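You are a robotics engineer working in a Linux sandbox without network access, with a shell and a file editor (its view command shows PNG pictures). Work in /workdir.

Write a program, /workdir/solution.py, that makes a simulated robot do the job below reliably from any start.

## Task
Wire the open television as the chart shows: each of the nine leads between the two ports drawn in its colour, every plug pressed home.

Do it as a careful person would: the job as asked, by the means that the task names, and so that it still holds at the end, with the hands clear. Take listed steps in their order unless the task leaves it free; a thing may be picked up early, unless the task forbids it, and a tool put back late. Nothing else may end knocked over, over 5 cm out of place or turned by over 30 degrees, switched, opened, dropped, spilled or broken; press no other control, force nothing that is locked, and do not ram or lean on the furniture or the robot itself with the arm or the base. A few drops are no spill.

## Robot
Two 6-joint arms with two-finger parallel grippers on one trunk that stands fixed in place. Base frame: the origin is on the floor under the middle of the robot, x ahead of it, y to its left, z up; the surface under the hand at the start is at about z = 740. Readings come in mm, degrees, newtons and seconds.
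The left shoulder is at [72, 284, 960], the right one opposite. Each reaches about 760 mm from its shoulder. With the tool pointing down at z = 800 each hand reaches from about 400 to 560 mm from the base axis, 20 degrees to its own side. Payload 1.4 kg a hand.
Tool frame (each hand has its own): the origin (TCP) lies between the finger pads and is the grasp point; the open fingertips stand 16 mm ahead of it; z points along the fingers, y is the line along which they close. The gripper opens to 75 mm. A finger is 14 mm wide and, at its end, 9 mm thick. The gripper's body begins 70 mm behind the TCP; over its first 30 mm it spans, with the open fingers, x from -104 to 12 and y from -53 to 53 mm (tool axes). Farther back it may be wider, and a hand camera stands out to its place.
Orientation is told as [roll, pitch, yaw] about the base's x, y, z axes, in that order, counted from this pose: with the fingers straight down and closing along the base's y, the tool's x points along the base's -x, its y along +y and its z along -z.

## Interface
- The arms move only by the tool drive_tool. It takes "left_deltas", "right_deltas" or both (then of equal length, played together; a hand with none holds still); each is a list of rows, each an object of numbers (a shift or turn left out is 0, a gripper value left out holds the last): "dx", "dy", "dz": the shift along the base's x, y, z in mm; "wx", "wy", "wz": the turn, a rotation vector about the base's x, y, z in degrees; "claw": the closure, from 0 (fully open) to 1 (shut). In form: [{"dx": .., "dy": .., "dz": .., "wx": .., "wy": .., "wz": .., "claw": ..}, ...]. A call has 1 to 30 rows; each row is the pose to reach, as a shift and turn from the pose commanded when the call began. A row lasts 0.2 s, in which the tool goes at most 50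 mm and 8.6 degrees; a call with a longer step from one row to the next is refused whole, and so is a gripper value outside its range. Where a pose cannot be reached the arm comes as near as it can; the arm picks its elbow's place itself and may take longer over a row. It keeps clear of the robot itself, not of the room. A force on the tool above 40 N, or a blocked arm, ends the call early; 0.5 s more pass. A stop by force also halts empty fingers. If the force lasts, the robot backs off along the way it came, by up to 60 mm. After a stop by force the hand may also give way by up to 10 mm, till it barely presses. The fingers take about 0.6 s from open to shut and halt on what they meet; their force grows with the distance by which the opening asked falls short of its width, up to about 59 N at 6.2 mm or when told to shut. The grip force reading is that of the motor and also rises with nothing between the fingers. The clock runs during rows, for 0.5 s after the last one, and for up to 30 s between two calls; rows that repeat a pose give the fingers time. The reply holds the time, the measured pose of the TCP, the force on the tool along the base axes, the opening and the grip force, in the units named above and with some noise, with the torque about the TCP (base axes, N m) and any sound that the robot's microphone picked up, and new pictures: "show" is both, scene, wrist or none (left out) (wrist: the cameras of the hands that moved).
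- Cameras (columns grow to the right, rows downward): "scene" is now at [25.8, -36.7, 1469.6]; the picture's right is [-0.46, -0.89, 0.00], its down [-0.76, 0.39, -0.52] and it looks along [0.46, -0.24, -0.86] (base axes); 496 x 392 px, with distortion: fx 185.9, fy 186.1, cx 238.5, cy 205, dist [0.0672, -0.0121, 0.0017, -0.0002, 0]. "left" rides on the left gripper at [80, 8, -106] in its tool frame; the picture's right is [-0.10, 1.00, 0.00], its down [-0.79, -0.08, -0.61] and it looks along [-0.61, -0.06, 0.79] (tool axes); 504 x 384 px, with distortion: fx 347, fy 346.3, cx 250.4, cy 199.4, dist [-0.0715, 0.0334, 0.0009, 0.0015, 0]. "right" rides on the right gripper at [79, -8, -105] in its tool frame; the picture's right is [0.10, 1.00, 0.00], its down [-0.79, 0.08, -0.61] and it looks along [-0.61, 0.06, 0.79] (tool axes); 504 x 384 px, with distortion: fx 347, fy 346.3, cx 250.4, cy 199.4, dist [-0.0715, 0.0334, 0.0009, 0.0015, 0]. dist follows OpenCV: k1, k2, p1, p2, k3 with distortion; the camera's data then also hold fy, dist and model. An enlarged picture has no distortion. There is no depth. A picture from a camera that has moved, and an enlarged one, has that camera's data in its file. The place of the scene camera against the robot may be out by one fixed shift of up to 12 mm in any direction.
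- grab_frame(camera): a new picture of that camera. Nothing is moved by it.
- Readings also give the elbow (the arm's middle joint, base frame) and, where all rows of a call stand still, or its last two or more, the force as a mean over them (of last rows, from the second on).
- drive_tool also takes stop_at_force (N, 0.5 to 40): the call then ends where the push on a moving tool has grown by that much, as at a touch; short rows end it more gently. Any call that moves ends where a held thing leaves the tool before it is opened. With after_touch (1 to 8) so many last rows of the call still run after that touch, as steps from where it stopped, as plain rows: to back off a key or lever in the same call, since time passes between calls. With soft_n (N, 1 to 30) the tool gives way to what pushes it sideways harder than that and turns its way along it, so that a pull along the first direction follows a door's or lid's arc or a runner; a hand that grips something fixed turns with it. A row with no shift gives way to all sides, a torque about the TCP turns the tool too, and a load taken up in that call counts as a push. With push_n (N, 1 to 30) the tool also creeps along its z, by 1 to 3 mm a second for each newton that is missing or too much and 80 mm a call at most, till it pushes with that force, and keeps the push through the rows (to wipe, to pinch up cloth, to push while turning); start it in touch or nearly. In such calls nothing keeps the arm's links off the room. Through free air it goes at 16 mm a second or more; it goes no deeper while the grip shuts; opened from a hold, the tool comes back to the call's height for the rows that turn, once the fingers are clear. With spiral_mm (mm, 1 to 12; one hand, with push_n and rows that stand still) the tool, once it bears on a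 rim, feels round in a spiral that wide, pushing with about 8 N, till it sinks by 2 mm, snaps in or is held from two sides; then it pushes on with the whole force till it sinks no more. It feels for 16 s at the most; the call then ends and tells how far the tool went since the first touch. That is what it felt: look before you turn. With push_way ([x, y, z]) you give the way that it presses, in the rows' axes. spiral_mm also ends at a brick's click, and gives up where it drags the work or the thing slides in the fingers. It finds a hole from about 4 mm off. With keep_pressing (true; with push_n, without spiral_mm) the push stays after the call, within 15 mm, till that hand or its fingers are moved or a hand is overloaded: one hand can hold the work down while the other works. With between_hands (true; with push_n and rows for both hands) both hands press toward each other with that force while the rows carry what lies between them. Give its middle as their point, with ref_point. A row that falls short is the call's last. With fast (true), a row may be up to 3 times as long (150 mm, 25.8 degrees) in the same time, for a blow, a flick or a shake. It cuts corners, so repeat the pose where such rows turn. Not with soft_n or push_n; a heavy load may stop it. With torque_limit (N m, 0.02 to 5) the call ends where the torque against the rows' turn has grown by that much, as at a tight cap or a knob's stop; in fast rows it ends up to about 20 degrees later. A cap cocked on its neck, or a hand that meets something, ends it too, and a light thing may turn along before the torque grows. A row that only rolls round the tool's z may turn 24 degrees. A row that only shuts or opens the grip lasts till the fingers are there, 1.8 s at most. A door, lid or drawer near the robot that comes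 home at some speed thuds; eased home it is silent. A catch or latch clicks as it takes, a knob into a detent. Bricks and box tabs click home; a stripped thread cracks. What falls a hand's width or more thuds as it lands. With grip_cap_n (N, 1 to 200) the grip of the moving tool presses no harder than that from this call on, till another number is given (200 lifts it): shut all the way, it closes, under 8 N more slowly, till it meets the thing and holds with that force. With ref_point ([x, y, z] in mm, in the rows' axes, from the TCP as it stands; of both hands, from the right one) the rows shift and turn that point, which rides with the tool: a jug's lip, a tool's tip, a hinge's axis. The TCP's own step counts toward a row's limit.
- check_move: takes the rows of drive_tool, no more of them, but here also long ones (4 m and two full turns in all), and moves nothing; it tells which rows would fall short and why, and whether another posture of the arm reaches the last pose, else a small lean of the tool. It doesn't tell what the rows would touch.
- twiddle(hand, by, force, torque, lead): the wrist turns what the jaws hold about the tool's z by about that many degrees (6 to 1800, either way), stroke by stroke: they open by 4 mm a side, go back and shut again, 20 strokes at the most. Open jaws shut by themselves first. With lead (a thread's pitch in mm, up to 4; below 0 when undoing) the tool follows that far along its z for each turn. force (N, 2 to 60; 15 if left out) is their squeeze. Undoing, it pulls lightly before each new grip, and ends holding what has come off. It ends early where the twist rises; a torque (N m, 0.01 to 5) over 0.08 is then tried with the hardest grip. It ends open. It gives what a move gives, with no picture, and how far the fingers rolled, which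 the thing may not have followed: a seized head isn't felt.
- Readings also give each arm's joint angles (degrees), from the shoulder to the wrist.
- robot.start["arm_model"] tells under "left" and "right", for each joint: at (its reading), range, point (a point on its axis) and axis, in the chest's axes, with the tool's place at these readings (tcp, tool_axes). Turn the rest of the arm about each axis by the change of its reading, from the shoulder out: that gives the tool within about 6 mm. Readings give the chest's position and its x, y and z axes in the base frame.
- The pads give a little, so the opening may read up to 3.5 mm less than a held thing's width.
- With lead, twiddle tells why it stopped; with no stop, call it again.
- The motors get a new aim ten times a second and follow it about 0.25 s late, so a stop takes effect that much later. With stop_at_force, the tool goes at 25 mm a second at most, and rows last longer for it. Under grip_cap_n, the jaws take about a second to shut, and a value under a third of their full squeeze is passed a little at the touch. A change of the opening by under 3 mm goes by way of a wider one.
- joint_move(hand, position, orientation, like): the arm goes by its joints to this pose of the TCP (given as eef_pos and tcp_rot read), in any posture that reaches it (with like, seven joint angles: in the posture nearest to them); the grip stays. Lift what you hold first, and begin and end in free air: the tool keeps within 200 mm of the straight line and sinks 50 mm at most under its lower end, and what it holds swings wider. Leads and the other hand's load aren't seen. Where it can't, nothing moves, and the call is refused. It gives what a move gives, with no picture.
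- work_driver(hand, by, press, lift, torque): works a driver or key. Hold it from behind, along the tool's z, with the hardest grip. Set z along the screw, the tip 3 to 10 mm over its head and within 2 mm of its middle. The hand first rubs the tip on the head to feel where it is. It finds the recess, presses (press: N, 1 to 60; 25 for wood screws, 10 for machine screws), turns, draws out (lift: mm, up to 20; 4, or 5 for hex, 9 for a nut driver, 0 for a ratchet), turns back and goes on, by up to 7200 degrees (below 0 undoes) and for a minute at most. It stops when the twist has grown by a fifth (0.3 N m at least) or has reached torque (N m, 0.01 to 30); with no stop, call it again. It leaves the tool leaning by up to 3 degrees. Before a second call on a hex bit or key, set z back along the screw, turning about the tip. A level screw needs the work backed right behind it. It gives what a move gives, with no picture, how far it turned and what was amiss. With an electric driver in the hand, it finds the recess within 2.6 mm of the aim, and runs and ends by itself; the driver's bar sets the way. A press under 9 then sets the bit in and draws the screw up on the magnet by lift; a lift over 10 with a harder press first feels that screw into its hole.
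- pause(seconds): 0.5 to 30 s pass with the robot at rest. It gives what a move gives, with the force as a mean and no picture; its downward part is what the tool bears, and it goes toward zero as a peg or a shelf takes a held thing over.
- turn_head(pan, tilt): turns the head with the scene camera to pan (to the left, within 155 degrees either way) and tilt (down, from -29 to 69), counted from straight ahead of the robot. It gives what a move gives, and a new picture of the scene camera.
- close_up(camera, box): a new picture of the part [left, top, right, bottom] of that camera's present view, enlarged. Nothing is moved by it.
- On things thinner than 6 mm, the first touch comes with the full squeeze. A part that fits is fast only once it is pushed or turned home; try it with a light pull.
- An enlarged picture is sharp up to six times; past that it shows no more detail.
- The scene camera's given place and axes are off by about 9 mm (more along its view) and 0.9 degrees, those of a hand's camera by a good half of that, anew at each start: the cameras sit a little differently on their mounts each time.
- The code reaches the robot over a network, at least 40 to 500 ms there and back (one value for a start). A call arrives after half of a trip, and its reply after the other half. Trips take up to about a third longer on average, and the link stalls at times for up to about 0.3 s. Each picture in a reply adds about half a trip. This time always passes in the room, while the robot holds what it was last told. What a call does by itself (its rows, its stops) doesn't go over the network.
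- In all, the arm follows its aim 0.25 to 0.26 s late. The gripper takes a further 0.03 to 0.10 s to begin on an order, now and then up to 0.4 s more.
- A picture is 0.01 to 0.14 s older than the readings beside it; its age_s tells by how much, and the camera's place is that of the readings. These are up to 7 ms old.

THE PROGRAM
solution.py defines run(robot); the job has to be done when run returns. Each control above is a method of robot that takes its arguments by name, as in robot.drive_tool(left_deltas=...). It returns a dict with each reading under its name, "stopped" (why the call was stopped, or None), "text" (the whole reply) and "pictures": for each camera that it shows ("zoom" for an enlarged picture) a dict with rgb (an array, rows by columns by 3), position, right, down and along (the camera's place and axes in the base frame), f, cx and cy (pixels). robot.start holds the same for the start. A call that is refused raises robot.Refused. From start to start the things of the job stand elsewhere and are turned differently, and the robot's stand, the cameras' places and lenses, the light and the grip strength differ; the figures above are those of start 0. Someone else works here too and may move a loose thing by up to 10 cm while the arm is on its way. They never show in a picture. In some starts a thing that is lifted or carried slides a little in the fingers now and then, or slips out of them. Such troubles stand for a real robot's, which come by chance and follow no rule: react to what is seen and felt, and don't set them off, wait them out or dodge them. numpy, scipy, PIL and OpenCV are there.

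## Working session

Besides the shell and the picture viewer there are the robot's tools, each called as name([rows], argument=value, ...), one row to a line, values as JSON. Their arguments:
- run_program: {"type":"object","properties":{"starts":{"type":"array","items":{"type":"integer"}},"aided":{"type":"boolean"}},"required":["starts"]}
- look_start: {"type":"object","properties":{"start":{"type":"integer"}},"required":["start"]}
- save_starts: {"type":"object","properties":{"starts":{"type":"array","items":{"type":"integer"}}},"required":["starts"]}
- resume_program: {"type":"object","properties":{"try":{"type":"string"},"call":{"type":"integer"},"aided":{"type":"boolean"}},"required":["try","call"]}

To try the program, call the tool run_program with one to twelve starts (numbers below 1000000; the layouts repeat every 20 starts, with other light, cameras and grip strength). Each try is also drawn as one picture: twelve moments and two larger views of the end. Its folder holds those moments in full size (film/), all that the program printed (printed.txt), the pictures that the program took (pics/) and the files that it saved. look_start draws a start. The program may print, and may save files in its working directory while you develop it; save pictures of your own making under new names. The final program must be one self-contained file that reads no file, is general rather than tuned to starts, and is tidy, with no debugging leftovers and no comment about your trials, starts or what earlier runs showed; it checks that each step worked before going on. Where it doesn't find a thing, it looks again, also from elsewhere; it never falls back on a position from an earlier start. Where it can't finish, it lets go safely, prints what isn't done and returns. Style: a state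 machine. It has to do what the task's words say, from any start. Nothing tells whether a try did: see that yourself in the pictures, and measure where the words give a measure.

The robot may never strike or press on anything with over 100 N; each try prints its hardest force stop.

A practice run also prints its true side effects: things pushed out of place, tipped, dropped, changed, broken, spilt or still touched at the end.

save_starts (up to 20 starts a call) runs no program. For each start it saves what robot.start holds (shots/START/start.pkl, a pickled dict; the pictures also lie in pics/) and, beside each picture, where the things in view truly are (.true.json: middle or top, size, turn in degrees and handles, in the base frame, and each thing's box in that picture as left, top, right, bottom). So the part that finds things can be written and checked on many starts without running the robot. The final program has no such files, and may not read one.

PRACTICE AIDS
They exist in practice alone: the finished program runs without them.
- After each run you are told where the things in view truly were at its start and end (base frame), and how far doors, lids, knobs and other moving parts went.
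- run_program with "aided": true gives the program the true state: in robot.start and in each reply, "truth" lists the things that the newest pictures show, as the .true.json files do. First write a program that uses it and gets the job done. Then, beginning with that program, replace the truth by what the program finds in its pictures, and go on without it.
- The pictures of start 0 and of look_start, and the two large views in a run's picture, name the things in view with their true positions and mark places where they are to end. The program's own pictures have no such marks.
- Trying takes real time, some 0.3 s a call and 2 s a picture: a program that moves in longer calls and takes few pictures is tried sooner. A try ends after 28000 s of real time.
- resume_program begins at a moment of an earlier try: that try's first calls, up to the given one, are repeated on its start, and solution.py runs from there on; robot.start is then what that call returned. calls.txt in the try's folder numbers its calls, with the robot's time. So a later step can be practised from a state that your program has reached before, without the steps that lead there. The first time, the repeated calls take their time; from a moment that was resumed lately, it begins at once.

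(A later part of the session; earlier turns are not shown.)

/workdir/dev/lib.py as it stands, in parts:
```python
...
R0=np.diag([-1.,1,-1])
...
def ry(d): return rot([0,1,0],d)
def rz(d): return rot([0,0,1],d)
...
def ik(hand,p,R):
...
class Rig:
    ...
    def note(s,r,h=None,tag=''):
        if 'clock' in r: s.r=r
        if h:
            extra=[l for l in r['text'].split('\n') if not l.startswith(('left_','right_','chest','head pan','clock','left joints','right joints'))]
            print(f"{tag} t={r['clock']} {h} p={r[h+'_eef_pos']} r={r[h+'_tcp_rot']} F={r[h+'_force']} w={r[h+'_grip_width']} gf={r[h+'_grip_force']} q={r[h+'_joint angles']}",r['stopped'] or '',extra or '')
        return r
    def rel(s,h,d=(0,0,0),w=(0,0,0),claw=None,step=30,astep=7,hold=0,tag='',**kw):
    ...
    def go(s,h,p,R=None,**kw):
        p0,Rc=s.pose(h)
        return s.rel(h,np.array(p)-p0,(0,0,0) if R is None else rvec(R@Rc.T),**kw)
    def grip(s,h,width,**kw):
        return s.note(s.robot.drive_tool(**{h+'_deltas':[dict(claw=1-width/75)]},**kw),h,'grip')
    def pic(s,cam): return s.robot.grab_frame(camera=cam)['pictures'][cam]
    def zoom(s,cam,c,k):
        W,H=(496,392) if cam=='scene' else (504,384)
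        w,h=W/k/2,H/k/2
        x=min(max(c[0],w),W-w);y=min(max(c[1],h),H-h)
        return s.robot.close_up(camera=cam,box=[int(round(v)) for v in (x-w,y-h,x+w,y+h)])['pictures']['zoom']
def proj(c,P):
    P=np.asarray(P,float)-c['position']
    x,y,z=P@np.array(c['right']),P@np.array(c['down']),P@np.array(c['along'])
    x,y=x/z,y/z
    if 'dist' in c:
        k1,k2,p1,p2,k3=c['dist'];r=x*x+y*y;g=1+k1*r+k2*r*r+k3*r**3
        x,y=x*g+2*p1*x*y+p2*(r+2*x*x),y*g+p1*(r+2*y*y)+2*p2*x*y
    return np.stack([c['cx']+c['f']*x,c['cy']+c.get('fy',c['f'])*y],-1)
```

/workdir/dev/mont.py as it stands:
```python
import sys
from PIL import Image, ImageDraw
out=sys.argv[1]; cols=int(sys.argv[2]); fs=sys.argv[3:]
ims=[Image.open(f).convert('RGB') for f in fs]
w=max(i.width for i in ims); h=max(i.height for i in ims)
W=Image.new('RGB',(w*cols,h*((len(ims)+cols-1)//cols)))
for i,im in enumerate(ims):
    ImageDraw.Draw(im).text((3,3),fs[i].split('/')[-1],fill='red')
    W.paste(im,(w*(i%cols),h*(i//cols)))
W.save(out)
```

View /workdir/dev/a.png

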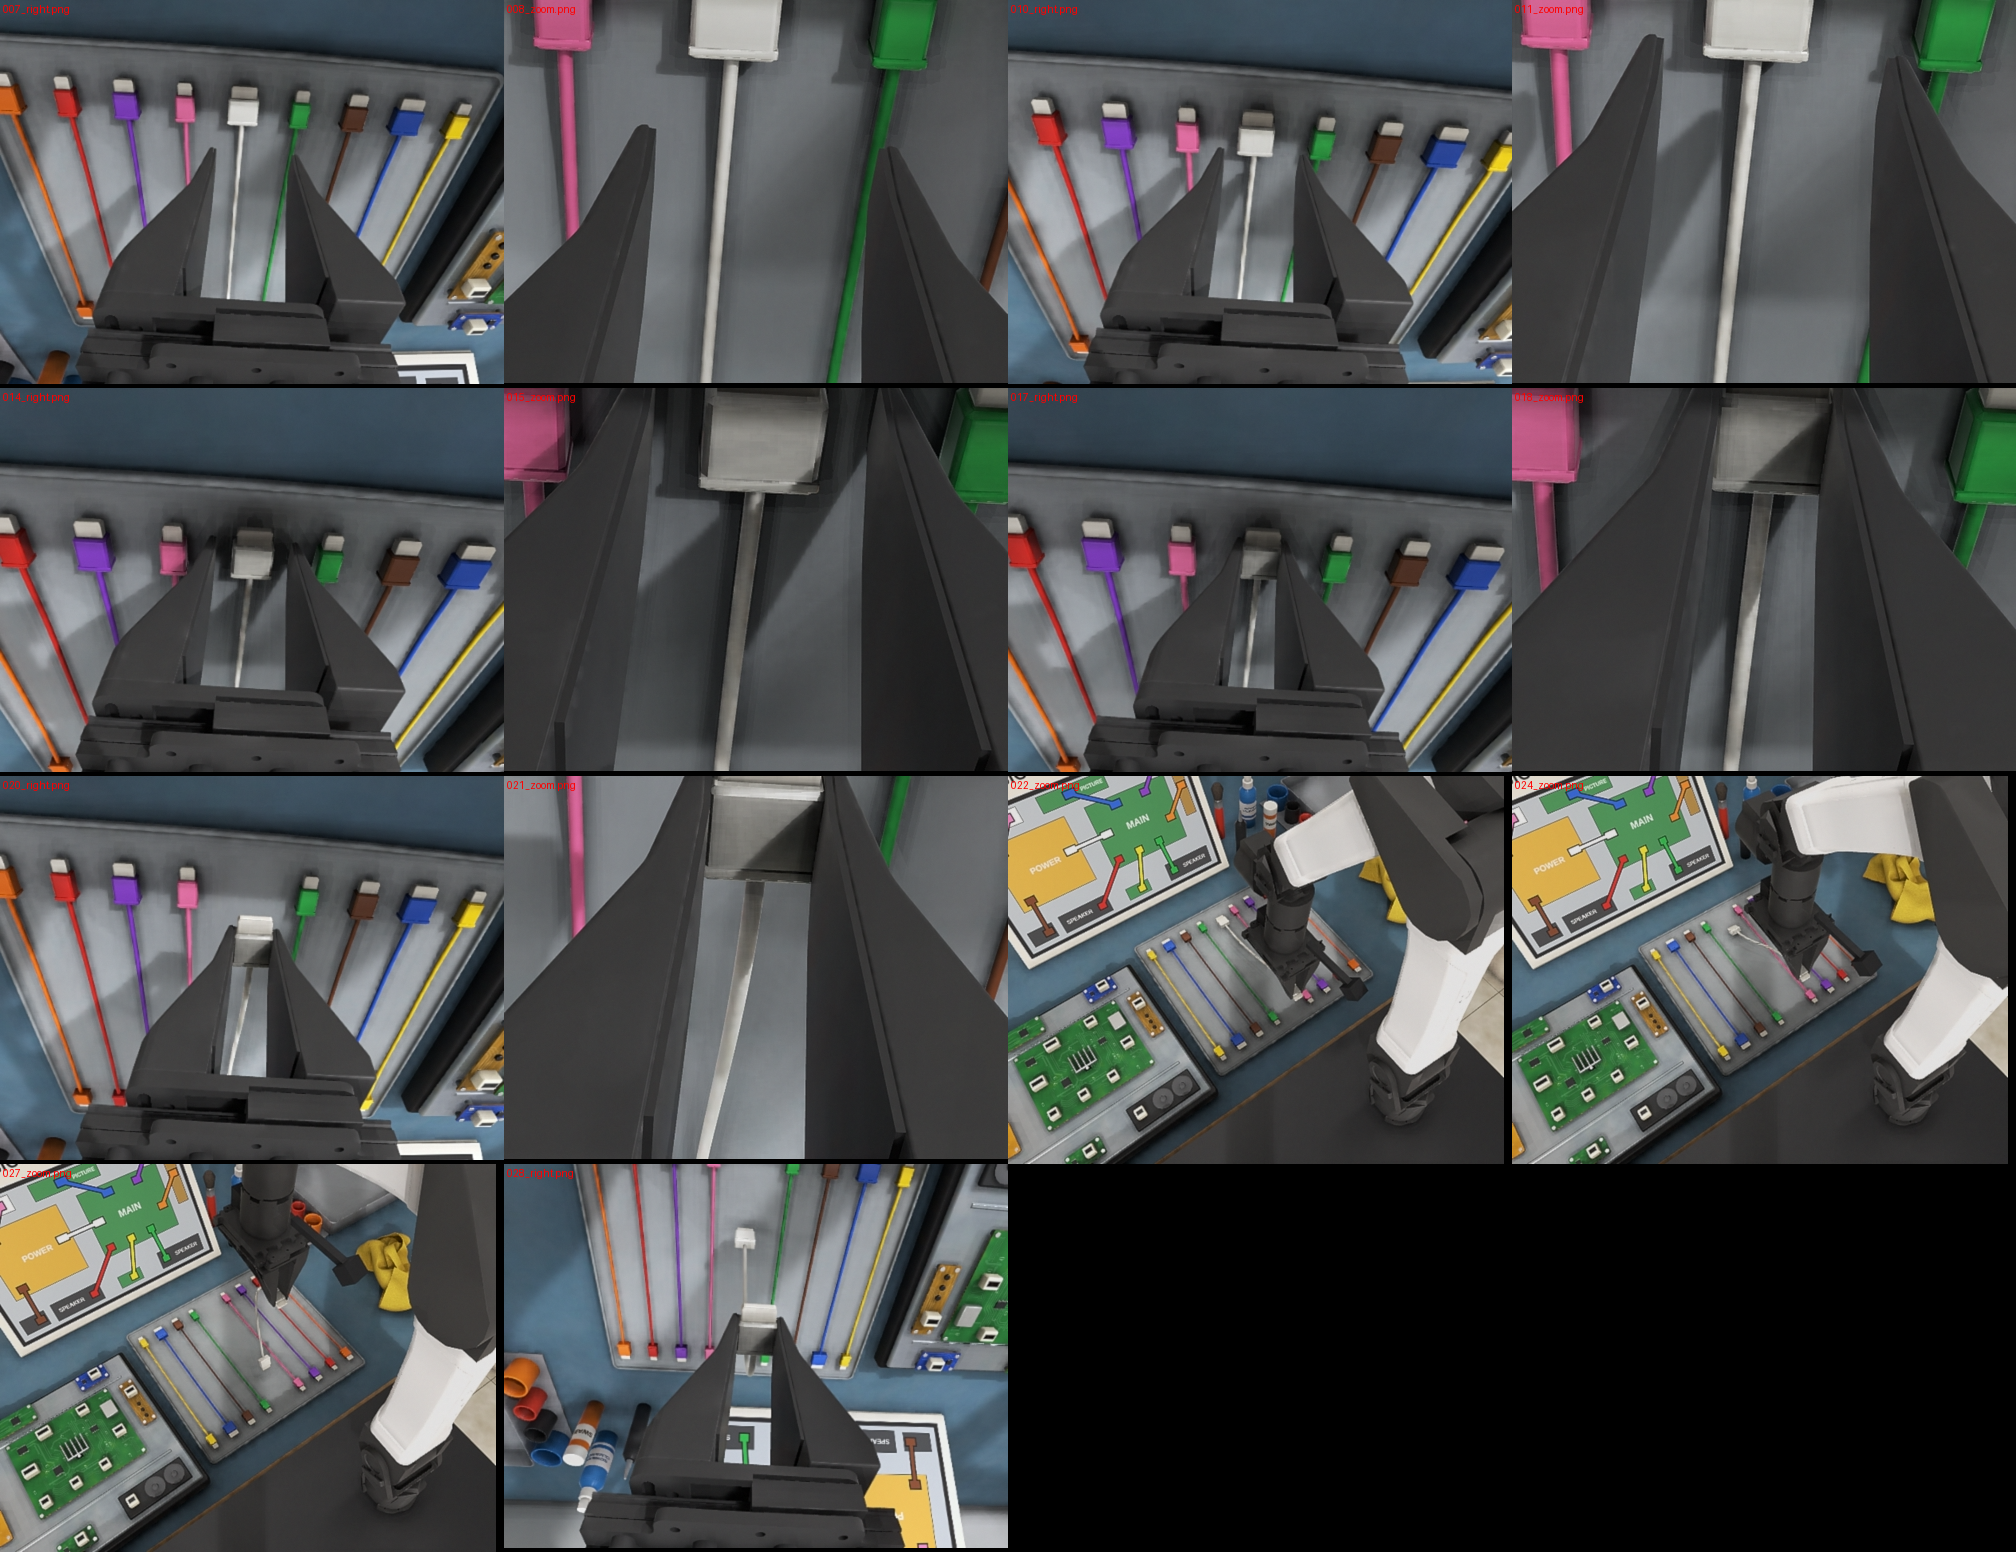

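View /workdir/runs/005_start0/film.png

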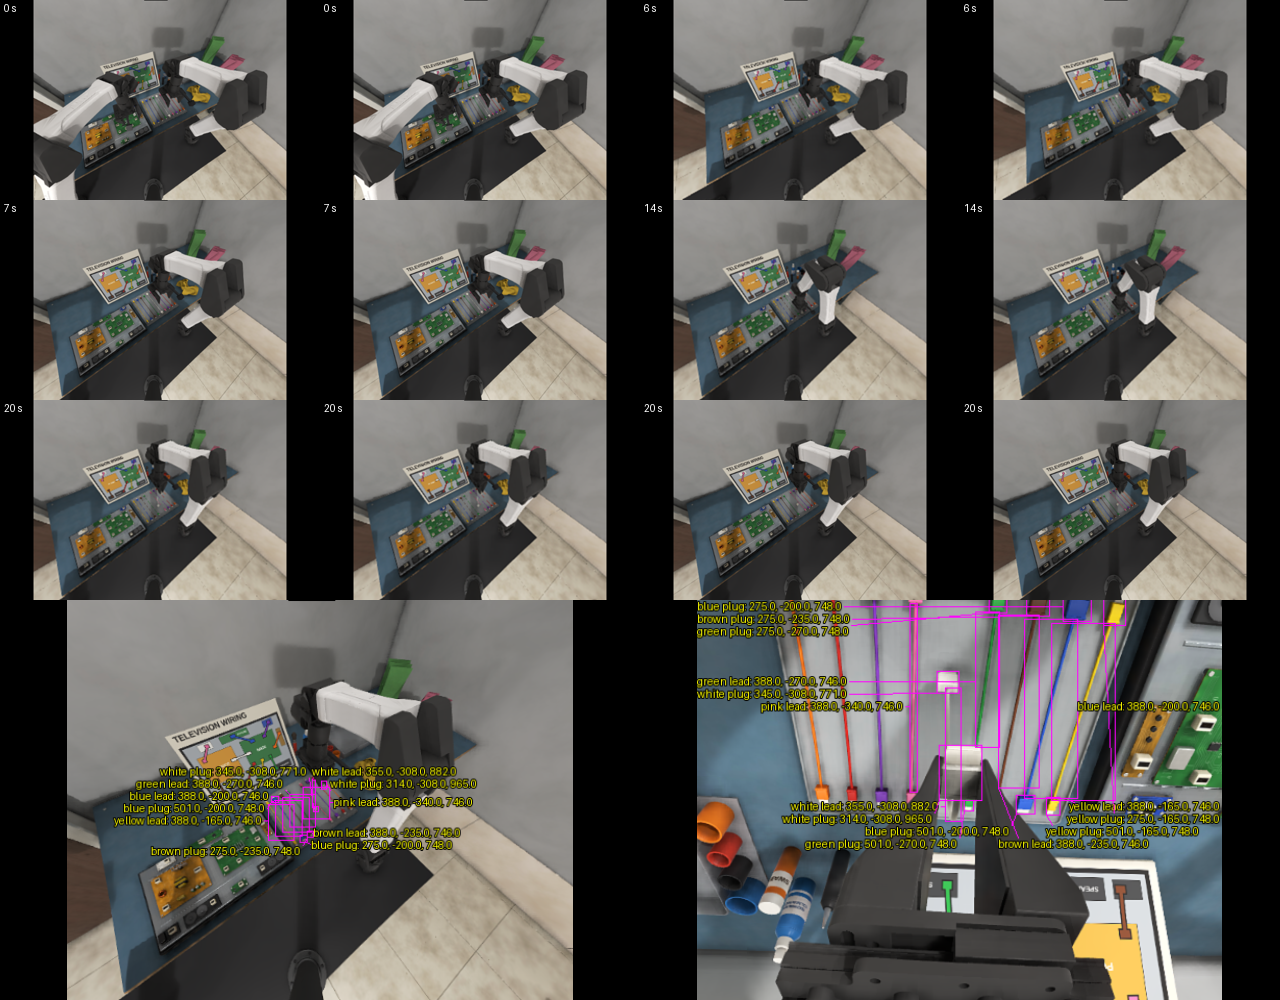

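```bash
cd /workdir/dev; cat > e2.py <<'E'
def run(robot):
    g=Rig(robot)
    # right gripper seen by the left camera
    g.go('right',[330,-120,900],R0,claw=0.8); g.go('right',[330,-120,900],R0)
    Rl=rz(-80)@ry(-35)@R0
    print(ik('left',[330,60,930],Rl))
    g.go('left',[330,120,950],rz(-60)@R0,claw=0)
    g.go('left',[340,60,930],Rl); g.go('left',[340,60,930],Rl)
    c=g.pic('left'); g.zoom('left',proj(c,[350,-120,930]),2)
    g.note(robot.turn_head(pan=-10,tilt=62)); c=g.pic('scene'); g.zoom('scene',proj(c,[330,-120,950]),4)
    g.go('right',[330,-120,900],rz(90)@R0); g.zoom('scene',proj(c,[330,-120,950]),4); g.pic('left')
    g.go('right',[200,-500,980],R0)
    h='left'
    g.go(h,[330,100,900],R0)
    for p in ([300,-30,880],[400,-30,880],[400,100,880],[300,100,880],[300,230,880],[400,230,880]):
        g.go(h,p,R0,hold=2); c=g.pic(h)
    for p in ([330,230,810],[330,10,810]):
        g.go(h,p,R0,hold=2); c=g.pic(h); g.zoom(h,(250,130),3)
    g.go(h,[380,10,830],ry(-40)@R0,hold=2); c=g.pic(h); g.zoom(h,(250,130),3)
E
cat lib.py e2.py > ../solution.py
```

```text
(no output)
```

run_program(starts=[0])

```text
start 0: the program ran to its end; ended at 41 s after 36 calls; force stops 0; side effects: none; picture: runs/006_start0/film.png
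truly, at the start (base frame, mm): yellow lead middle [388.0, -165.0, 746.0]; yellow plug middle [275.0, -165.0, 748.0], turned -90.0 degrees; yellow plug middle [501.0, -165.0, 748.0], turned -90.0 degrees; blue lead middle [388.0, -200.0, 746.0]; blue plug middle [275.0, -200.0, 748.0], turned -90.0 degrees; blue plug middle [501.0, -200.0, 748.0], turned -90.0 degrees; brown lead middle [388.0, -235.0, 746.0]; brown plug middle [275.0, -235.0, 748.0], turned -90.0 degrees; brown plug middle [501.0, -235.0, 748.0], turned -90.0 degrees; green lead middle [388.0, -270.0, 746.0]; green plug middle [275.0, -270.0, 748.0], turned -90.0 degrees; green plug middle [501.0, -270.0, 748.0], turned -90.0 degrees; white lead middle [388.0, -305.0, 746.0]; white plug middle [275.0, -305.0, 748.0], turned -90.0 degrees; white plug middle [501.0, -305.0, 748.0], turned -90.0 degrees; pink lead middle [388.0, -340.0, 746.0]
truly, at the end (base frame, mm): yellow lead middle [388.0, -165.0, 746.0]; yellow plug middle [275.0, -165.0, 748.0], turned -90.0 degrees; yellow plug middle [501.0, -165.0, 748.0], turned -90.0 degrees; blue lead middle [388.0, -200.0, 746.0]; blue plug middle [275.0, -200.0, 748.0], turned -90.0 degrees; blue plug middle [501.0, -200.0, 748.0], turned -90.0 degrees; brown lead middle [388.0, -235.0, 746.0]; brown plug middle [275.0, -235.0, 748.0], turned -90.0 degrees; brown plug middle [501.0, -235.0, 748.0], turned -90.0 degrees; green lead middle [388.0, -270.0, 746.0]; green plug middle [275.0, -270.0, 748.0], turned -90.0 degrees; green plug middle [501.0, -270.0, 748.0], turned -90.0 degrees; white lead middle [388.0, -305.0, 746.0]; white plug middle [275.0, -305.0, 748.0], turned -90.0 degrees; white plug middle [501.0, -305.0, 748.0], turned -90.0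 degrees; pink lead middle [388.0, -340.0, 746.0]
hed as far as the arm can: row 5 (row 5: the arm would meet the other arm; short by 13.0 mm and 0.0 degrees)']
 t=2.5 right p=[300.9, -183.8, 924.2] r=[0.5, 0.1, 0.1] F=[-1.2, -1.1, 0.9] w=14.9 gf=0.1 q=[21.9, 9.0, 0.0, 107.6, 63.3, 89.5, 21.8]  ['right hand out of reach, approached as far as the arm can: row 1 (row 1: the arm would meet the other arm; short by 25.0 mm and 0.0 degrees)']
[ 34.96   4.44   0.   114.35  34.88  66.05 -39.36]
 t=4.9 left p=[328.0, 118.5, 950.8] r=[0.0, 0.2, -59.9] F=[-0.2, 0.0, 0.0] w=75.0 gf=0.0 q=[37.2, 20.6, 0.0, 86.9, 72.7, 90.1, -22.7]  
 t=6.8 left p=[341.3, 60.1, 929.2] r=[-0.4, -34.7, -79.6] F=[1.6, -1.8, 0.6] w=75.0 gf=0.0 q=[33.8, 6.8, 0.0, 111.7, 36.0, 65.6, -40.3]  
 t=7.6 left p=[339.9, 60.4, 929.0] r=[0.3, -35.0, -80.3] F=[2.4, -1.3, 0.1] w=75.0 gf=0.0 q=[33.9, 6.2, 0.0, 112.6, 35.2, 65.7, -40.6]  
 t=13.1 right p=[331.9, -118.1, 900.4] r=[-0.5, -0.2, 89.2] F=[-3.0, -2.0, -0.3] w=14.9 gf=0.1 q=[39.7, 19.7, 0.0, 99.6, 60.2, 90.2, -49.5]  
 t=17.0 right p=[199.0, -496.4, 979.0] r=[-0.3, -0.2, 1.0] F=[-1.1, 1.5, -0.3] w=14.9 gf=0.1 q=[-46.9, -1.3, 0.0, 106.1, 74.8, 90.1, -47.8]  
 t=20.2 left p=[329.5, 101.5, 901.7] r=[0.0, -0.7, -0.6] F=[-2.6, 1.0, 0.3] w=75.0 gf=0.2 q=[32.6, 23.2, 0.0, 94.4, 61.8, 90.4, 32.0]  
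 t=22.3 left p=[302.3, -29.6, 880.7] r=[-0.1, -0.1, 0.3] F=[1.7, -1.8, -0.1] w=75.0 gf=0.1 q=[49.0, 39.3, 0.0, 74.3, 66.2, 90.0, 49.3]  
 t=24.3 left p=[407.7, -41.0, 874.0] r=[-1.7, -2.1, 0.4] F=[-5.8, 3.9, -2.1] w=75.0 gf=0.2 q=[41.1, 64.9, 0.0, 28.8, 83.5, 90.1, 41.5]  
 t=26.6 left p=[395.8, 107.7, 885.2] r=[1.9, 2.4, 0.0] F=[4.0, -2.7, 0.8] w=75.0 gf=0.0 q=[27.1, 39.8, 0.0, 73.0, 70.2, 90.6, 27.1]  
 t=28.7 left p=[298.2, 105.2, 880.7] r=[0.5, 0.5, -0.1] F=[4.0, -1.9, -0.8] w=75.0 gf=0.1 q=[34.7, 19.8, 0.0, 104.3, 56.6, 90.1, 34.5]  
 t=30.9 left p=[298.4, 227.7, 878.4] r=[0.1, -0.2, -0.2] F=[0.5, -1.0, 0.6] w=75.0 gf=0.1 q=[14.4, 8.7, 0.0, 118.9, 52.2, 90.1, 14.2]  
 t=33.0 left p=[399.9, 229.5, 881.3] r=[0.0, -0.7, -0.1] F=[-6.1, 0.6, 0.0] w=75.0 gf=0.1 q=[10.4, 28.3, 0.0, 91.6, 59.4, 90.1, 10.3]  
 t=35.0 left p=[329.0, 232.8, 806.4] r=[-0.2, 0.6, 0.1] F=[2.3, 0.6, -0.2] w=75.0 gf=0.0 q=[11.9, 23.3, 0.0, 118.7, 38.5, 89.7, 12.1]  
 t=38.1 left p=[329.9, 8.9, 814.4] r=[-0.6, -0.1, 0.2] F=[-1.9, 2.1, -0.2] w=75.0 gf=0.1 q=[42.7, 41.6, 0.0, 86.2, 51.7, 89.6, 42.9]  
 t=40.8 left p=[380.5, 10.7, 827.9] r=[0.5, -39.6, -0.1] F=[0.7, -1.1, -2.1] w=75.0 gf=0.0 q=[49.5, 27.3, 0.0, 111.5, 13.2, 119.3, 42.1]
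```

```bash
cd /workdir; ls runs/006_start0/pics/*.png | wc -l; python3 dev/mont.py dev/a.png 3 $(ls runs/006_start0/pics/*.png | grep -v 000_ | grep -v scene | head -5);  python3 dev/mont.py dev/b.png 4 $(ls runs/006_start0/pics/*.png | tail -12)
```

```text
22
```

View /workdir/dev/a.png

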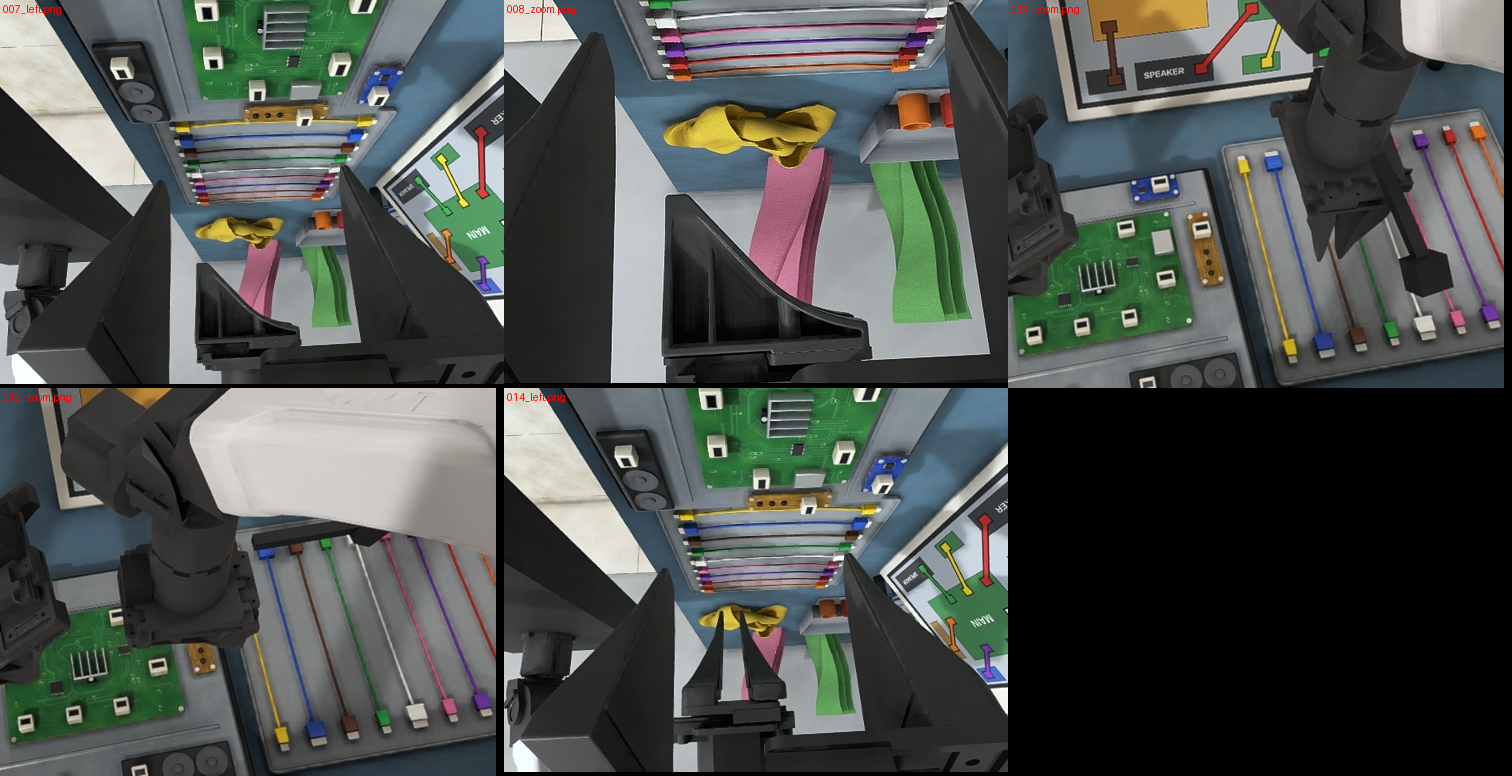

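View /workdir/dev/b.png

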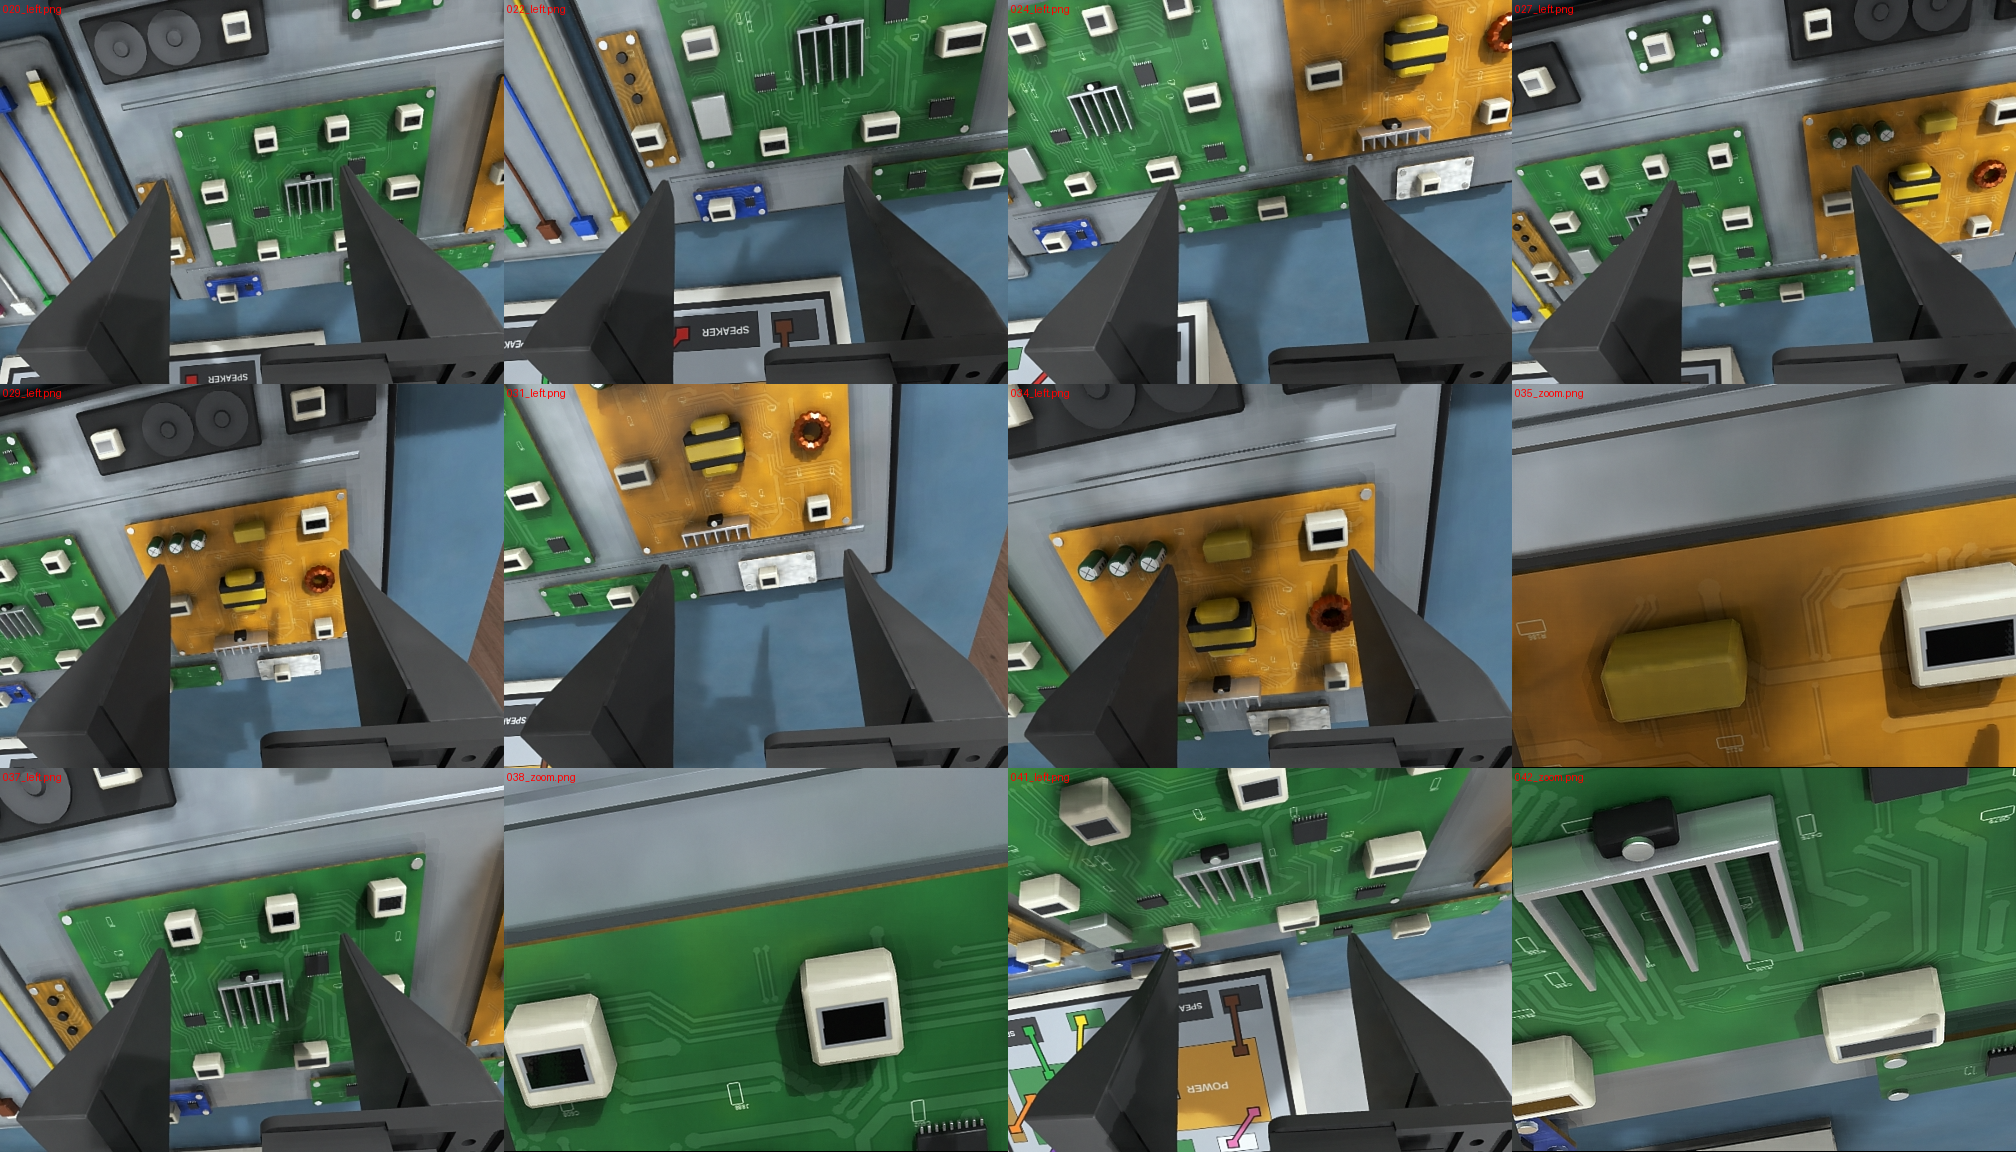

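```bash
cd /workdir/dev; cat > dv.py <<'E'
from lib import *
import json,glob
from PIL import Image
def load(f):
    f=f.replace('.png','').replace('.json','')
    c=json.load(open(f+'.json')); c={k:(np.array(v) if isinstance(v,list) else v) for k,v in c.items()}
    c['rgb']=np.array(Image.open(f+'.png').convert('RGB')); c['name']=f
    return c
def rays(c,uv):
    uv=np.asarray(uv,float).reshape(-1,2)
    xy=(uv-[c['cx'],c['cy']])/[c['f'],c.get('fy',c['f'])]
    if 'dist' in c: xy=cv2.undistortPointsIter(xy[:,None],np.eye(3),np.array(c['dist'],float),None,None,(3,30,1e-8))[:,0]
    return xy[:,:1]*c['right']+xy[:,1:]*c['down']+c['along']
def onz(c,uv,z):
    d=rays(c,uv); return c['position']+d*((z-c['position'][2])/d[:,2:])
def mont(ims,cols,out='/workdir/dev/a.png'):
    w=max(i.shape[1] for i in ims);h=max(i.shape[0] for i in ims)
    W=np.zeros((h*((len(ims)+cols-1)//cols),w*cols,3),np.uint8)
    for k,i in enumerate(ims): W[h*(k//cols):h*(k//cols)+i.shape[0],w*(k%cols):w*(k%cols)+i.shape[1]]=i
    Image.fromarray(W).save(out)
E
cat > ba0.py <<'E'
from dv import *
from scipy.optimize import least_squares
c=load('../runs/004_start0/pics/007_zoom')
big={'pink0':(327,96),'pink1':(236,180),'blue0':(546,91),'blue1':(678,167),'purple0':(881,87),'purple1':(802,165),'white0':(443,249),'white1':(596,246),'orange0':(951,189),'orange1':(867,277),'brown1':(200,356),'brown0':(170,504),'red1':(592,349),'red0':(426,499),'yellow1':(688,347),'yellow0':(625,502),'green1':(784,344),'green0':(801,490)}
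N=list(big); P=np.array([onz(c,(np.array(big[n])+.5)/3-.5+[100,70],778)[0] for n in N])
for n,p in zip(N,P): print(n,p)
def slots(c):
    g=cv2.cvtColor(c['rgb'],cv2.COLOR_RGB2GRAY); out=[]
    for th in (110,140,170,80):
        m=(c['rgb'].min(2)>th).astype(np.uint8)
        cs,hi=cv2.findContours(m,cv2.RETR_CCOMP,cv2.CHAIN_APPROX_NONE)
        for k,cn in enumerate(cs):
            if hi[0,k,3]<0: continue
            A=cv2.contourArea(cn)
            if A<20 or A/cv2.contourArea(cv2.convexHull(cn))<.9: continue
            M=cv2.moments(cn);p=np.array([M['m10'],M['m01']])/M['m00']
            if all(np.linalg.norm(p-o)>4 for o in out): out.append(p)
    return np.array(out).reshape(-1,2)
cams=[load(f) for f in sorted(glob.glob('../runs/006_start0/pics/*_left.png'))]
cams=[c for c in cams if '000' not in c['name'][-9:]]
cams+=[load(f'../runs/004_start0/pics/{k:03d}_zoom') for k in (11,12,13,14)]
obs=[]
for i,c in enumerate(cams):
    s=slots(c)
    if not len(s): continue
    X=onz(c,s,778); d=X[:,None,:2]-P[None,:,:2]
    cand=d[np.linalg.norm(d,axis=2)<30]
    best=max(cand,key=lambda o:(np.linalg.norm(d-o,axis=2)<9).sum())
    D=np.linalg.norm(d-best,axis=2);n=0
    for j in range(len(P)):
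        k=D[:,j].argmin()
        if D[k,j]<12: obs.append((i,j,s[k]));n+=1
    print(c['name'],n,best)
def moved(c,x):
    R=Rot.from_rotvec(np.radians(x[3:])).as_matrix();c=dict(c)
    c['position']=c['position']+x[:3]
    for k in ('right','down','along'): c[k]=R@c[k]
    return c
def res(x):
    Q=x[:54].reshape(-1,3);C=x[54:].reshape(-1,6);cs=[moved(c,k) for c,k in zip(cams,C)]
    r=np.concatenate([(proj(cs[i],Q[j])-u)/.4 for i,j,u in obs])
    return np.r_[r,(C/[6,6,6,2,2,2]).ravel(),(Q-P).ravel()/30]
s=least_squares(res,np.r_[P.ravel(),np.zeros(6*len(cams))],loss='soft_l1')
print(np.median(abs(s.fun[:2*len(obs)]))*.4)
for j,(n,p) in enumerate(zip(N,s.x[:54].reshape(-1,3))): print(n,p,sum(o[1]==j for o in obs))
print(s.x[54:].reshape(-1,6))
pickle.dump((N,s.x[:54].reshape(-1,3),[moved(c,k) for c,k in zip(cams,s.x[54:].reshape(-1,6))]),open('ba0.pkl','wb'))
E
python3 ba0.py | tail -52
```

```text
pink0 [452.03 244.13 778.  ]
pink1 [400.33 283.93 778.  ]
blue0 [455.13 124.66 778.  ]
blue1 [407.92  50.75 778.  ]
purple0 [457.54 -58.98 778.  ]
purple1 [409.07 -15.1  778.  ]
white0 [360.31 169.88 778.  ]
white1 [361.94  91.38 778.  ]
orange0 [394.7  -93.36 778.  ]
orange1 [344.55 -47.44 778.  ]
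brown1 [302.6  282.86 778.  ]
brown0 [229.94 281.94 778.  ]
red1 [306.08  89.82 778.  ]
red0 [232.17 162.69 778.  ]
yellow1 [307.09  42.4  778.  ]
yellow0 [230.7   69.53 778.  ]
green1 [308.62  -5.1  778.  ]
green0 [236.24 -12.76 778.  ]
../runs/006_start0/pics/007_left 3 [-19.6    3.42]
../runs/006_start0/pics/014_left 3 [-19.58   3.08]
../runs/006_start0/pics/020_left 6 [ 22.17 -16.61]
../runs/006_start0/pics/022_left 4 [25.27 -8.63]
../runs/006_start0/pics/024_left 6 [25.1  -8.69]
../runs/006_start0/pics/027_left 3 [28.83 -6.79]
../runs/006_start0/pics/029_left 1 [-3.5  26.88]
../runs/006_start0/pics/031_left 1 [-10.41  25.3 ]Traceback (most recent call last):
  File "/workdir/dev/ba0.py", line 28, in <module>
    best=max(cand,key=lambda o:(np.linalg.norm(d-o,axis=2)<9).sum())
ValueError: max() iterable argument is empty
```

```bash
cd /workdir/dev; python3 - <<'E'
import re
s=open('ba0.py').read()
s=s.replace("cand=d[np.linalg.norm(d,axis=2)<30]","cand=d[np.linalg.norm(d-([25,-8] if 'left' in c['name'] and i>1 else 0),axis=2)<25]\n    if not len(cand): continue")
s=s.replace("(110,140,170,80)","(110,140,170,200,80,60)").replace("<9).sum()","<12).sum()").replace("D[k,j]<12","D[k,j]<16")
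s=s.replace("[6,6,6,2,2,2]","[6,6,6,3,3,3]")
open('ba0.py','w').write(s)
E
python3 ba0.py | tail -52
```

```text
yellow0 [230.7   69.53 778.  ]
green1 [308.62  -5.1  778.  ]
green0 [236.24 -12.76 778.  ]
../runs/006_start0/pics/007_left 4 [-19.6    3.42]
../runs/006_start0/pics/014_left 4 [-19.58   3.08]
../runs/006_start0/pics/020_left 8 [ 33.22 -18.  ]
../runs/006_start0/pics/022_left 7 [ 32.65 -17.68]
../runs/006_start0/pics/024_left 10 [ 29.27 -17.1 ]
../runs/006_start0/pics/027_left 13 [ 36.37 -16.28]
../runs/006_start0/pics/029_left 8 [ 40.32 -14.85]
../runs/006_start0/pics/031_left 5 [ 26.87 -14.2 ]
../runs/006_start0/pics/034_left 2 [ 25.95 -19.49]
../runs/006_start0/pics/037_left 5 [ 35.11 -12.92]
../runs/006_start0/pics/041_left 4 [ 48.79 -11.45]
../runs/004_start0/pics/011_zoom 3 [-1.1  -0.09]
../runs/004_start0/pics/012_zoom 11 [-0.43  0.2 ]
../runs/004_start0/pics/013_zoom 2 [-1.13 -0.1 ]
../runs/004_start0/pics/014_zoom 6 [-0.95  0.07]
0.07898142171044498
pink0 [473.52 228.46 785.69] 4
pink1 [421.59 268.18 784.63] 6
blue0 [478.22 108.42 783.34] 5
blue1 [431.36  34.29 782.4 ] 5
purple0 [485.4  -77.35 780.28] 6
purple1 [434.09 -32.09 780.7 ] 6
white0 [381.75 153.39 782.9 ] 4
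white1 [384.44  74.93 781.74] 8
orange0 [ 418.23 -111.66  782.32] 5
orange1 [367.23 -65.03 782.03] 8
brown1 [322.16 264.94 783.21] 4
brown0 [250.09 264.59 781.35] 2
red1 [328.49  73.44 780.8 ] 6
red0 [253.43 146.28 782.04] 2
yellow1 [329.8   25.84 782.95] 7
yellow0 [251.55  53.19 780.89] 2
green1 [331.83 -22.29 778.41] 7
green0 [257.83 -29.62 780.89] 5
[[-29.74 -40.52 -34.31  -2.81 -10.06  11.1 ]
 [-30.13 -39.78 -36.45  -3.27 -10.02  11.29]
 [  4.76   4.02   3.94   0.77   2.32  -3.04]
 [  2.56   2.98  -0.1    1.06   1.85  -3.15]
 [ -0.68   2.53   4.36   0.23   1.08  -2.62]
 [ -0.9    6.6    4.31   0.23   1.8   -2.88]
 [ -5.51   4.05   3.17  -0.19   1.04  -2.78]
 [ -3.19   4.35   6.    -0.16   0.74  -2.71]
 [ -1.86   2.29   0.06   1.39   0.9   -2.25]
 [  2.54   0.94  -1.26   1.98   1.2   -2.52]
 [-33.49   8.72  -7.32  -4.56  -5.09  -2.41]
 [  1.02  -0.65  -0.76  -1.38  -1.84   0.2 ]
 [  3.87  -7.47   0.15  -0.76  -1.45  -0.07]
 [  1.04  -0.12  -0.88  -1.59  -2.01   0.62]
 [  1.31   0.21  -1.02  -1.29  -1.66  -0.31]]
```

```bash
cd /workdir/dev; sed -i "s/cams=\[c for c in cams if '000' not in c\['name'\]\[-9:\]\]/cams=[c for c in cams if c['name'][-8:-5] not in ('000','007','014','041')]/; s/and i>1 else/else/" ba0.py; cat >> ba0.py <<'E'
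Q=s.x[:54].reshape(-1,3); Q=Q-Q.mean(0)
n=np.linalg.svd(Q)[2][2]; n*=np.sign(n[2])
y=Q[N.index('brown1')]-Q[N.index('green1')]; y-=n*(y@n); y/=np.linalg.norm(y)
Q=Q@np.array([np.cross(y,n),y,n]).T; Q-=Q[N.index('green0')]
for k,p in zip(N,Q): print(k,p)
E
python3 ba0.py | tail -31
```

```text
green0 [255.93 -33.52 779.36] 3
[[  0.32   1.     0.34   0.44   1.6   -2.53]
 [  0.33   2.01  -1.52   0.41   1.77  -2.75]
 [ -1.72   3.65   3.7   -0.78   1.68  -2.51]
 [ -4.19   3.94   1.43  -0.23   1.75  -2.39]
 [ -8.6    5.44  -0.23  -1.23   1.23  -2.72]
 [ -5.24   5.3    2.86  -1.06   1.17  -2.55]
 [ -4.68   1.08  -0.41   0.66   1.86  -2.05]
 [  0.25  -0.71  -1.82   0.91   1.37  -2.02]
 [  0.67  -0.59  -0.32  -1.72  -1.57   0.41]
 [  1.96 -10.05  -1.41  -1.04  -1.43   0.46]
 [  1.07  -0.13  -1.    -1.78  -1.61   0.51]
 [  1.43   0.01  -2.31  -1.74  -1.48   0.17]]
pink0 [223.23 252.48  -0.14]
pink1 [172.47 294.    -0.56]
blue0 [223.92 132.2   -0.99]
blue1 [174.88  59.28  -0.57]
purple0 [223.98 -53.01  -0.34]
purple1 [174.96  -6.97  -0.55]
white0 [128.97 179.95  -0.66]
white1 [129.19 101.13  -0.85]
orange0 [158.46 -86.28  -0.6 ]
orange1 [108.52 -38.28  -0.88]
brown1 [ 72.98 294.06  -0.78]
brown0 [  0.38 295.94  -0.05]
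red1 [ 73.23 101.11  -1.39]
red0 [  0.48 176.11  -1.49]
yellow1 [72.97 53.56 -0.46]
yellow0 [-4.12 82.91 -0.16]
green1 [72.98  5.47 -0.81]
green0 [0. 0. 0.]
```

```bash
cd /workdir/dev; cat >> lib.py <<'E'
def truth(r,name):
    print('   truth',[(t['centre'],t['yaw'],t.get('tilt'),t.get('foot_top_z')) for t in r.get('truth',[]) if t['name']==name])
E
cat > e3.py <<'E'
def run(robot):
    g=Rig(robot)
    g.go('left',[300,250,1000]); g.go('left',[100,580,1000])
    g.note(robot.turn_head(pan=-20,tilt=65))
    h='right'
    def look(k=3):
        r=robot.close_up(camera=h,box=[166,90,334,218]); truth(r,'yellow plug')
    R=ry(25)@R0
    tip=np.array([277,-165,749.]); z=R[:,2]
    g.go(h,tip-16*z+[0,0,40],R,claw=0.6); g.go(h,tip-16*z+[0,0,15],R);g.go(h,tip-16*z+[0,0,15],R)
    look()
    g.rel(h,[0,0,-20],stop_at_force=4,step=5)
    look()
    g.grip(h,0,grip_cap_n=10); look()
    g.rel(h,[0,0,40]); look()
    R=ry(-30)@R0
    g.go(h,[290,-165,790],R); g.go(h,[290,-165,785],R); look()
    g.rel(h,[0,0,-30],stop_at_force=4,step=5); look()
    for k in range(4):
        g.rel(h,[-4,0,0],step=2); look()
    g.rel(h,[0,0,30]); look()
E
cat lib.py e3.py > ../solution.py
```

```text
(no output)
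```

run_program(starts=[0], aided=true)

```text
start 0: the program ran to its end; ended at 28 s after 28 calls; force stops 0; side effects: tw yellow a is still touched; picture: runs/007_start0/film.png
truly, at the start (base frame, mm): yellow lead middle [388.0, -165.0, 746.0]; yellow plug middle [275.0, -165.0, 748.0], turned -90.0 degrees; yellow plug middle [501.0, -165.0, 748.0], turned -90.0 degrees; blue lead middle [388.0, -200.0, 746.0]; blue plug middle [275.0, -200.0, 748.0], turned -90.0 degrees; blue plug middle [501.0, -200.0, 748.0], turned -90.0 degrees; brown lead middle [388.0, -235.0, 746.0]; brown plug middle [275.0, -235.0, 748.0], turned -90.0 degrees; brown plug middle [501.0, -235.0, 748.0], turned -90.0 degrees; green lead middle [388.0, -270.0, 746.0]; green plug middle [275.0, -270.0, 748.0], turned -90.0 degrees; green plug middle [501.0, -270.0, 748.0], turned -90.0 degrees; white lead middle [388.0, -305.0, 746.0]; white plug middle [275.0, -305.0, 748.0], turned -90.0 degrees; white plug middle [501.0, -305.0, 748.0], turned -90.0 degrees; pink lead middle [388.0, -340.0, 746.0]
truly, at the end (base frame, mm): yellow lead middle [389.0, -165.0, 799.0]; yellow plug middle [289.0, -164.0, 805.0], turned -91.0 degrees; yellow plug middle [490.0, -165.0, 751.0], turned -90.0 degrees; blue lead middle [388.0, -200.0, 746.0]; blue plug middle [275.0, -200.0, 748.0], turned -90.0 degrees; brown lead middle [388.0, -235.0, 746.0]; brown plug middle [275.0, -235.0, 748.0], turned -90.0 degrees; brown plug middle [501.0, -235.0, 748.0], turned -90.0 degrees; green lead middle [388.0, -270.0, 746.0]; green plug middle [275.0, -270.0, 748.0], turned -90.0 degrees; green plug middle [501.0, -270.0, 748.0], turned -90.0 degrees; white lead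 middle [388.0, -305.0, 746.0]; white plug middle [275.0, -305.0, 748.0], turned -90.0 degrees; white plug middle [501.0, -305.0, 748.0], turned -90.0 degrees; pink lead middle [388.0, -340.0, 746.0]; pink plug middle [501.0, -340.0, 748.0], turned -90.0 degrees
oached as far as the arm can: row 1 (row 1: the arm would meet the robot's body; short by 5.0 mm and 4.0 degrees)"]
   truth [([292.0, -164.0, 776.0], -91.0, 43, [764.0, 788.0]), ([501.0, -165.0, 750.0], -90.0, 72, [742.0, 758.0])]
 t=21.4 right p=[290.2, -163.3, 793.4] r=[-0.1, -22.6, 0.2] F=[0.6, 0.9, -0.3] w=10.1 gf=13.3 q=[33.5, 7.7, 0.0, 144.2, 9.0, 102.3, 31.2]  ["right hand out of reach, approached as far as the arm can: row 1 (row 1: the arm would meet the robot's body; short by 5.0 mm and 0.0 degrees)"]
   truth [([292.0, -164.0, 776.0], -91.0, 43, [764.0, 788.0]), ([501.0, -165.0, 750.0], -90.0, 72, [742.0, 758.0])]
 t=22.7 right p=[290.1, -163.3, 793.4] r=[-0.1, -22.6, 0.2] F=[1.5, 0.9, -0.9] w=10.1 gf=12.6 q=[33.5, 7.7, 0.0, 144.2, 9.0, 102.3, 31.2]  ["right hand out of reach, approached as far as the arm can: row 2 (row 2: the arm would meet the robot's body; short by 4.0 mm and 0.0 degrees)"]
   truth [([292.0, -164.0, 776.0], -91.0, 43, [764.0, 788.0]), ([501.0, -165.0, 750.0], -90.0, 72, [742.0, 758.0])]
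 t=24.0 right p=[290.1, -163.3, 793.4] r=[-0.1, -22.6, 0.2] F=[1.6, 0.1, 0.0] w=10.1 gf=12.7 q=[33.5, 7.7, 0.0, 144.2, 9.0, 102.3, 31.2]  ["right hand out of reach, approached as far as the arm can: row 2 (row 2: the arm would meet the robot's body; short by 3.0 mm and 0.0 degrees)"]
   truth [([292.0, -164.0, 776.0], -91.0, 43, [764.0, 788.0]), ([501.0, -165.0, 750.0], -90.0, 72, [742.0, 758.0])]
 t=25.2 right p=[290.0, -163.3, 793.4] r=[-0.1, -22.6, 0.2] F=[2.0, -0.2, -0.4] w=10.1 gf=12.8 q=[33.5, 7.7, 0.0, 144.2, 9.0, 102.3, 31.2]  ["right hand out of reach, approached as far as the arm can: row 2 (row 2: the arm would meet the robot's body; short by 4.0 mm and 0.0 degrees)"]
   truth [([292.0, -164.0, 776.0], -91.0, 43, [764.0, 788.0]), ([501.0, -165.0, 750.0], -90.0, 72, [742.0, 758.0])]
 t=26.4 right p=[290.0, -163.3, 793.4] r=[-0.1, -22.6, 0.2] F=[1.5, 0.4, -1.2] w=10.1 gf=12.6 q=[33.5, 7.7, 0.0, 144.2, 9.0, 102.3, 31.2]  ["right hand out of reach, approached as far as the arm can: row 2 (row 2: the arm would meet the robot's body; short by 5.0 mm and 0.0 degrees)"]
   truth [([292.0, -164.0, 776.0], -91.0, 43, [764.0, 788.0]), ([501.0, -165.0, 750.0], -90.0, 72, [742.0, 758.0])]
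 t=27.5 right p=[288.8, -164.4, 822.4] r=[0.0, -22.8, 0.1] F=[-0.1, -0.8, -2.4] w=10.1 gf=12.8 q=[33.5, 1.6, 0.0, 142.0, 17.1, 102.3, 31.2]  
   truth [([290.0, -164.0, 805.0], -91.0, 43, [793.0, 816.0]), ([490.0, -165.0, 751.0], -90.0, 64, [741.0, 760.0])]
```

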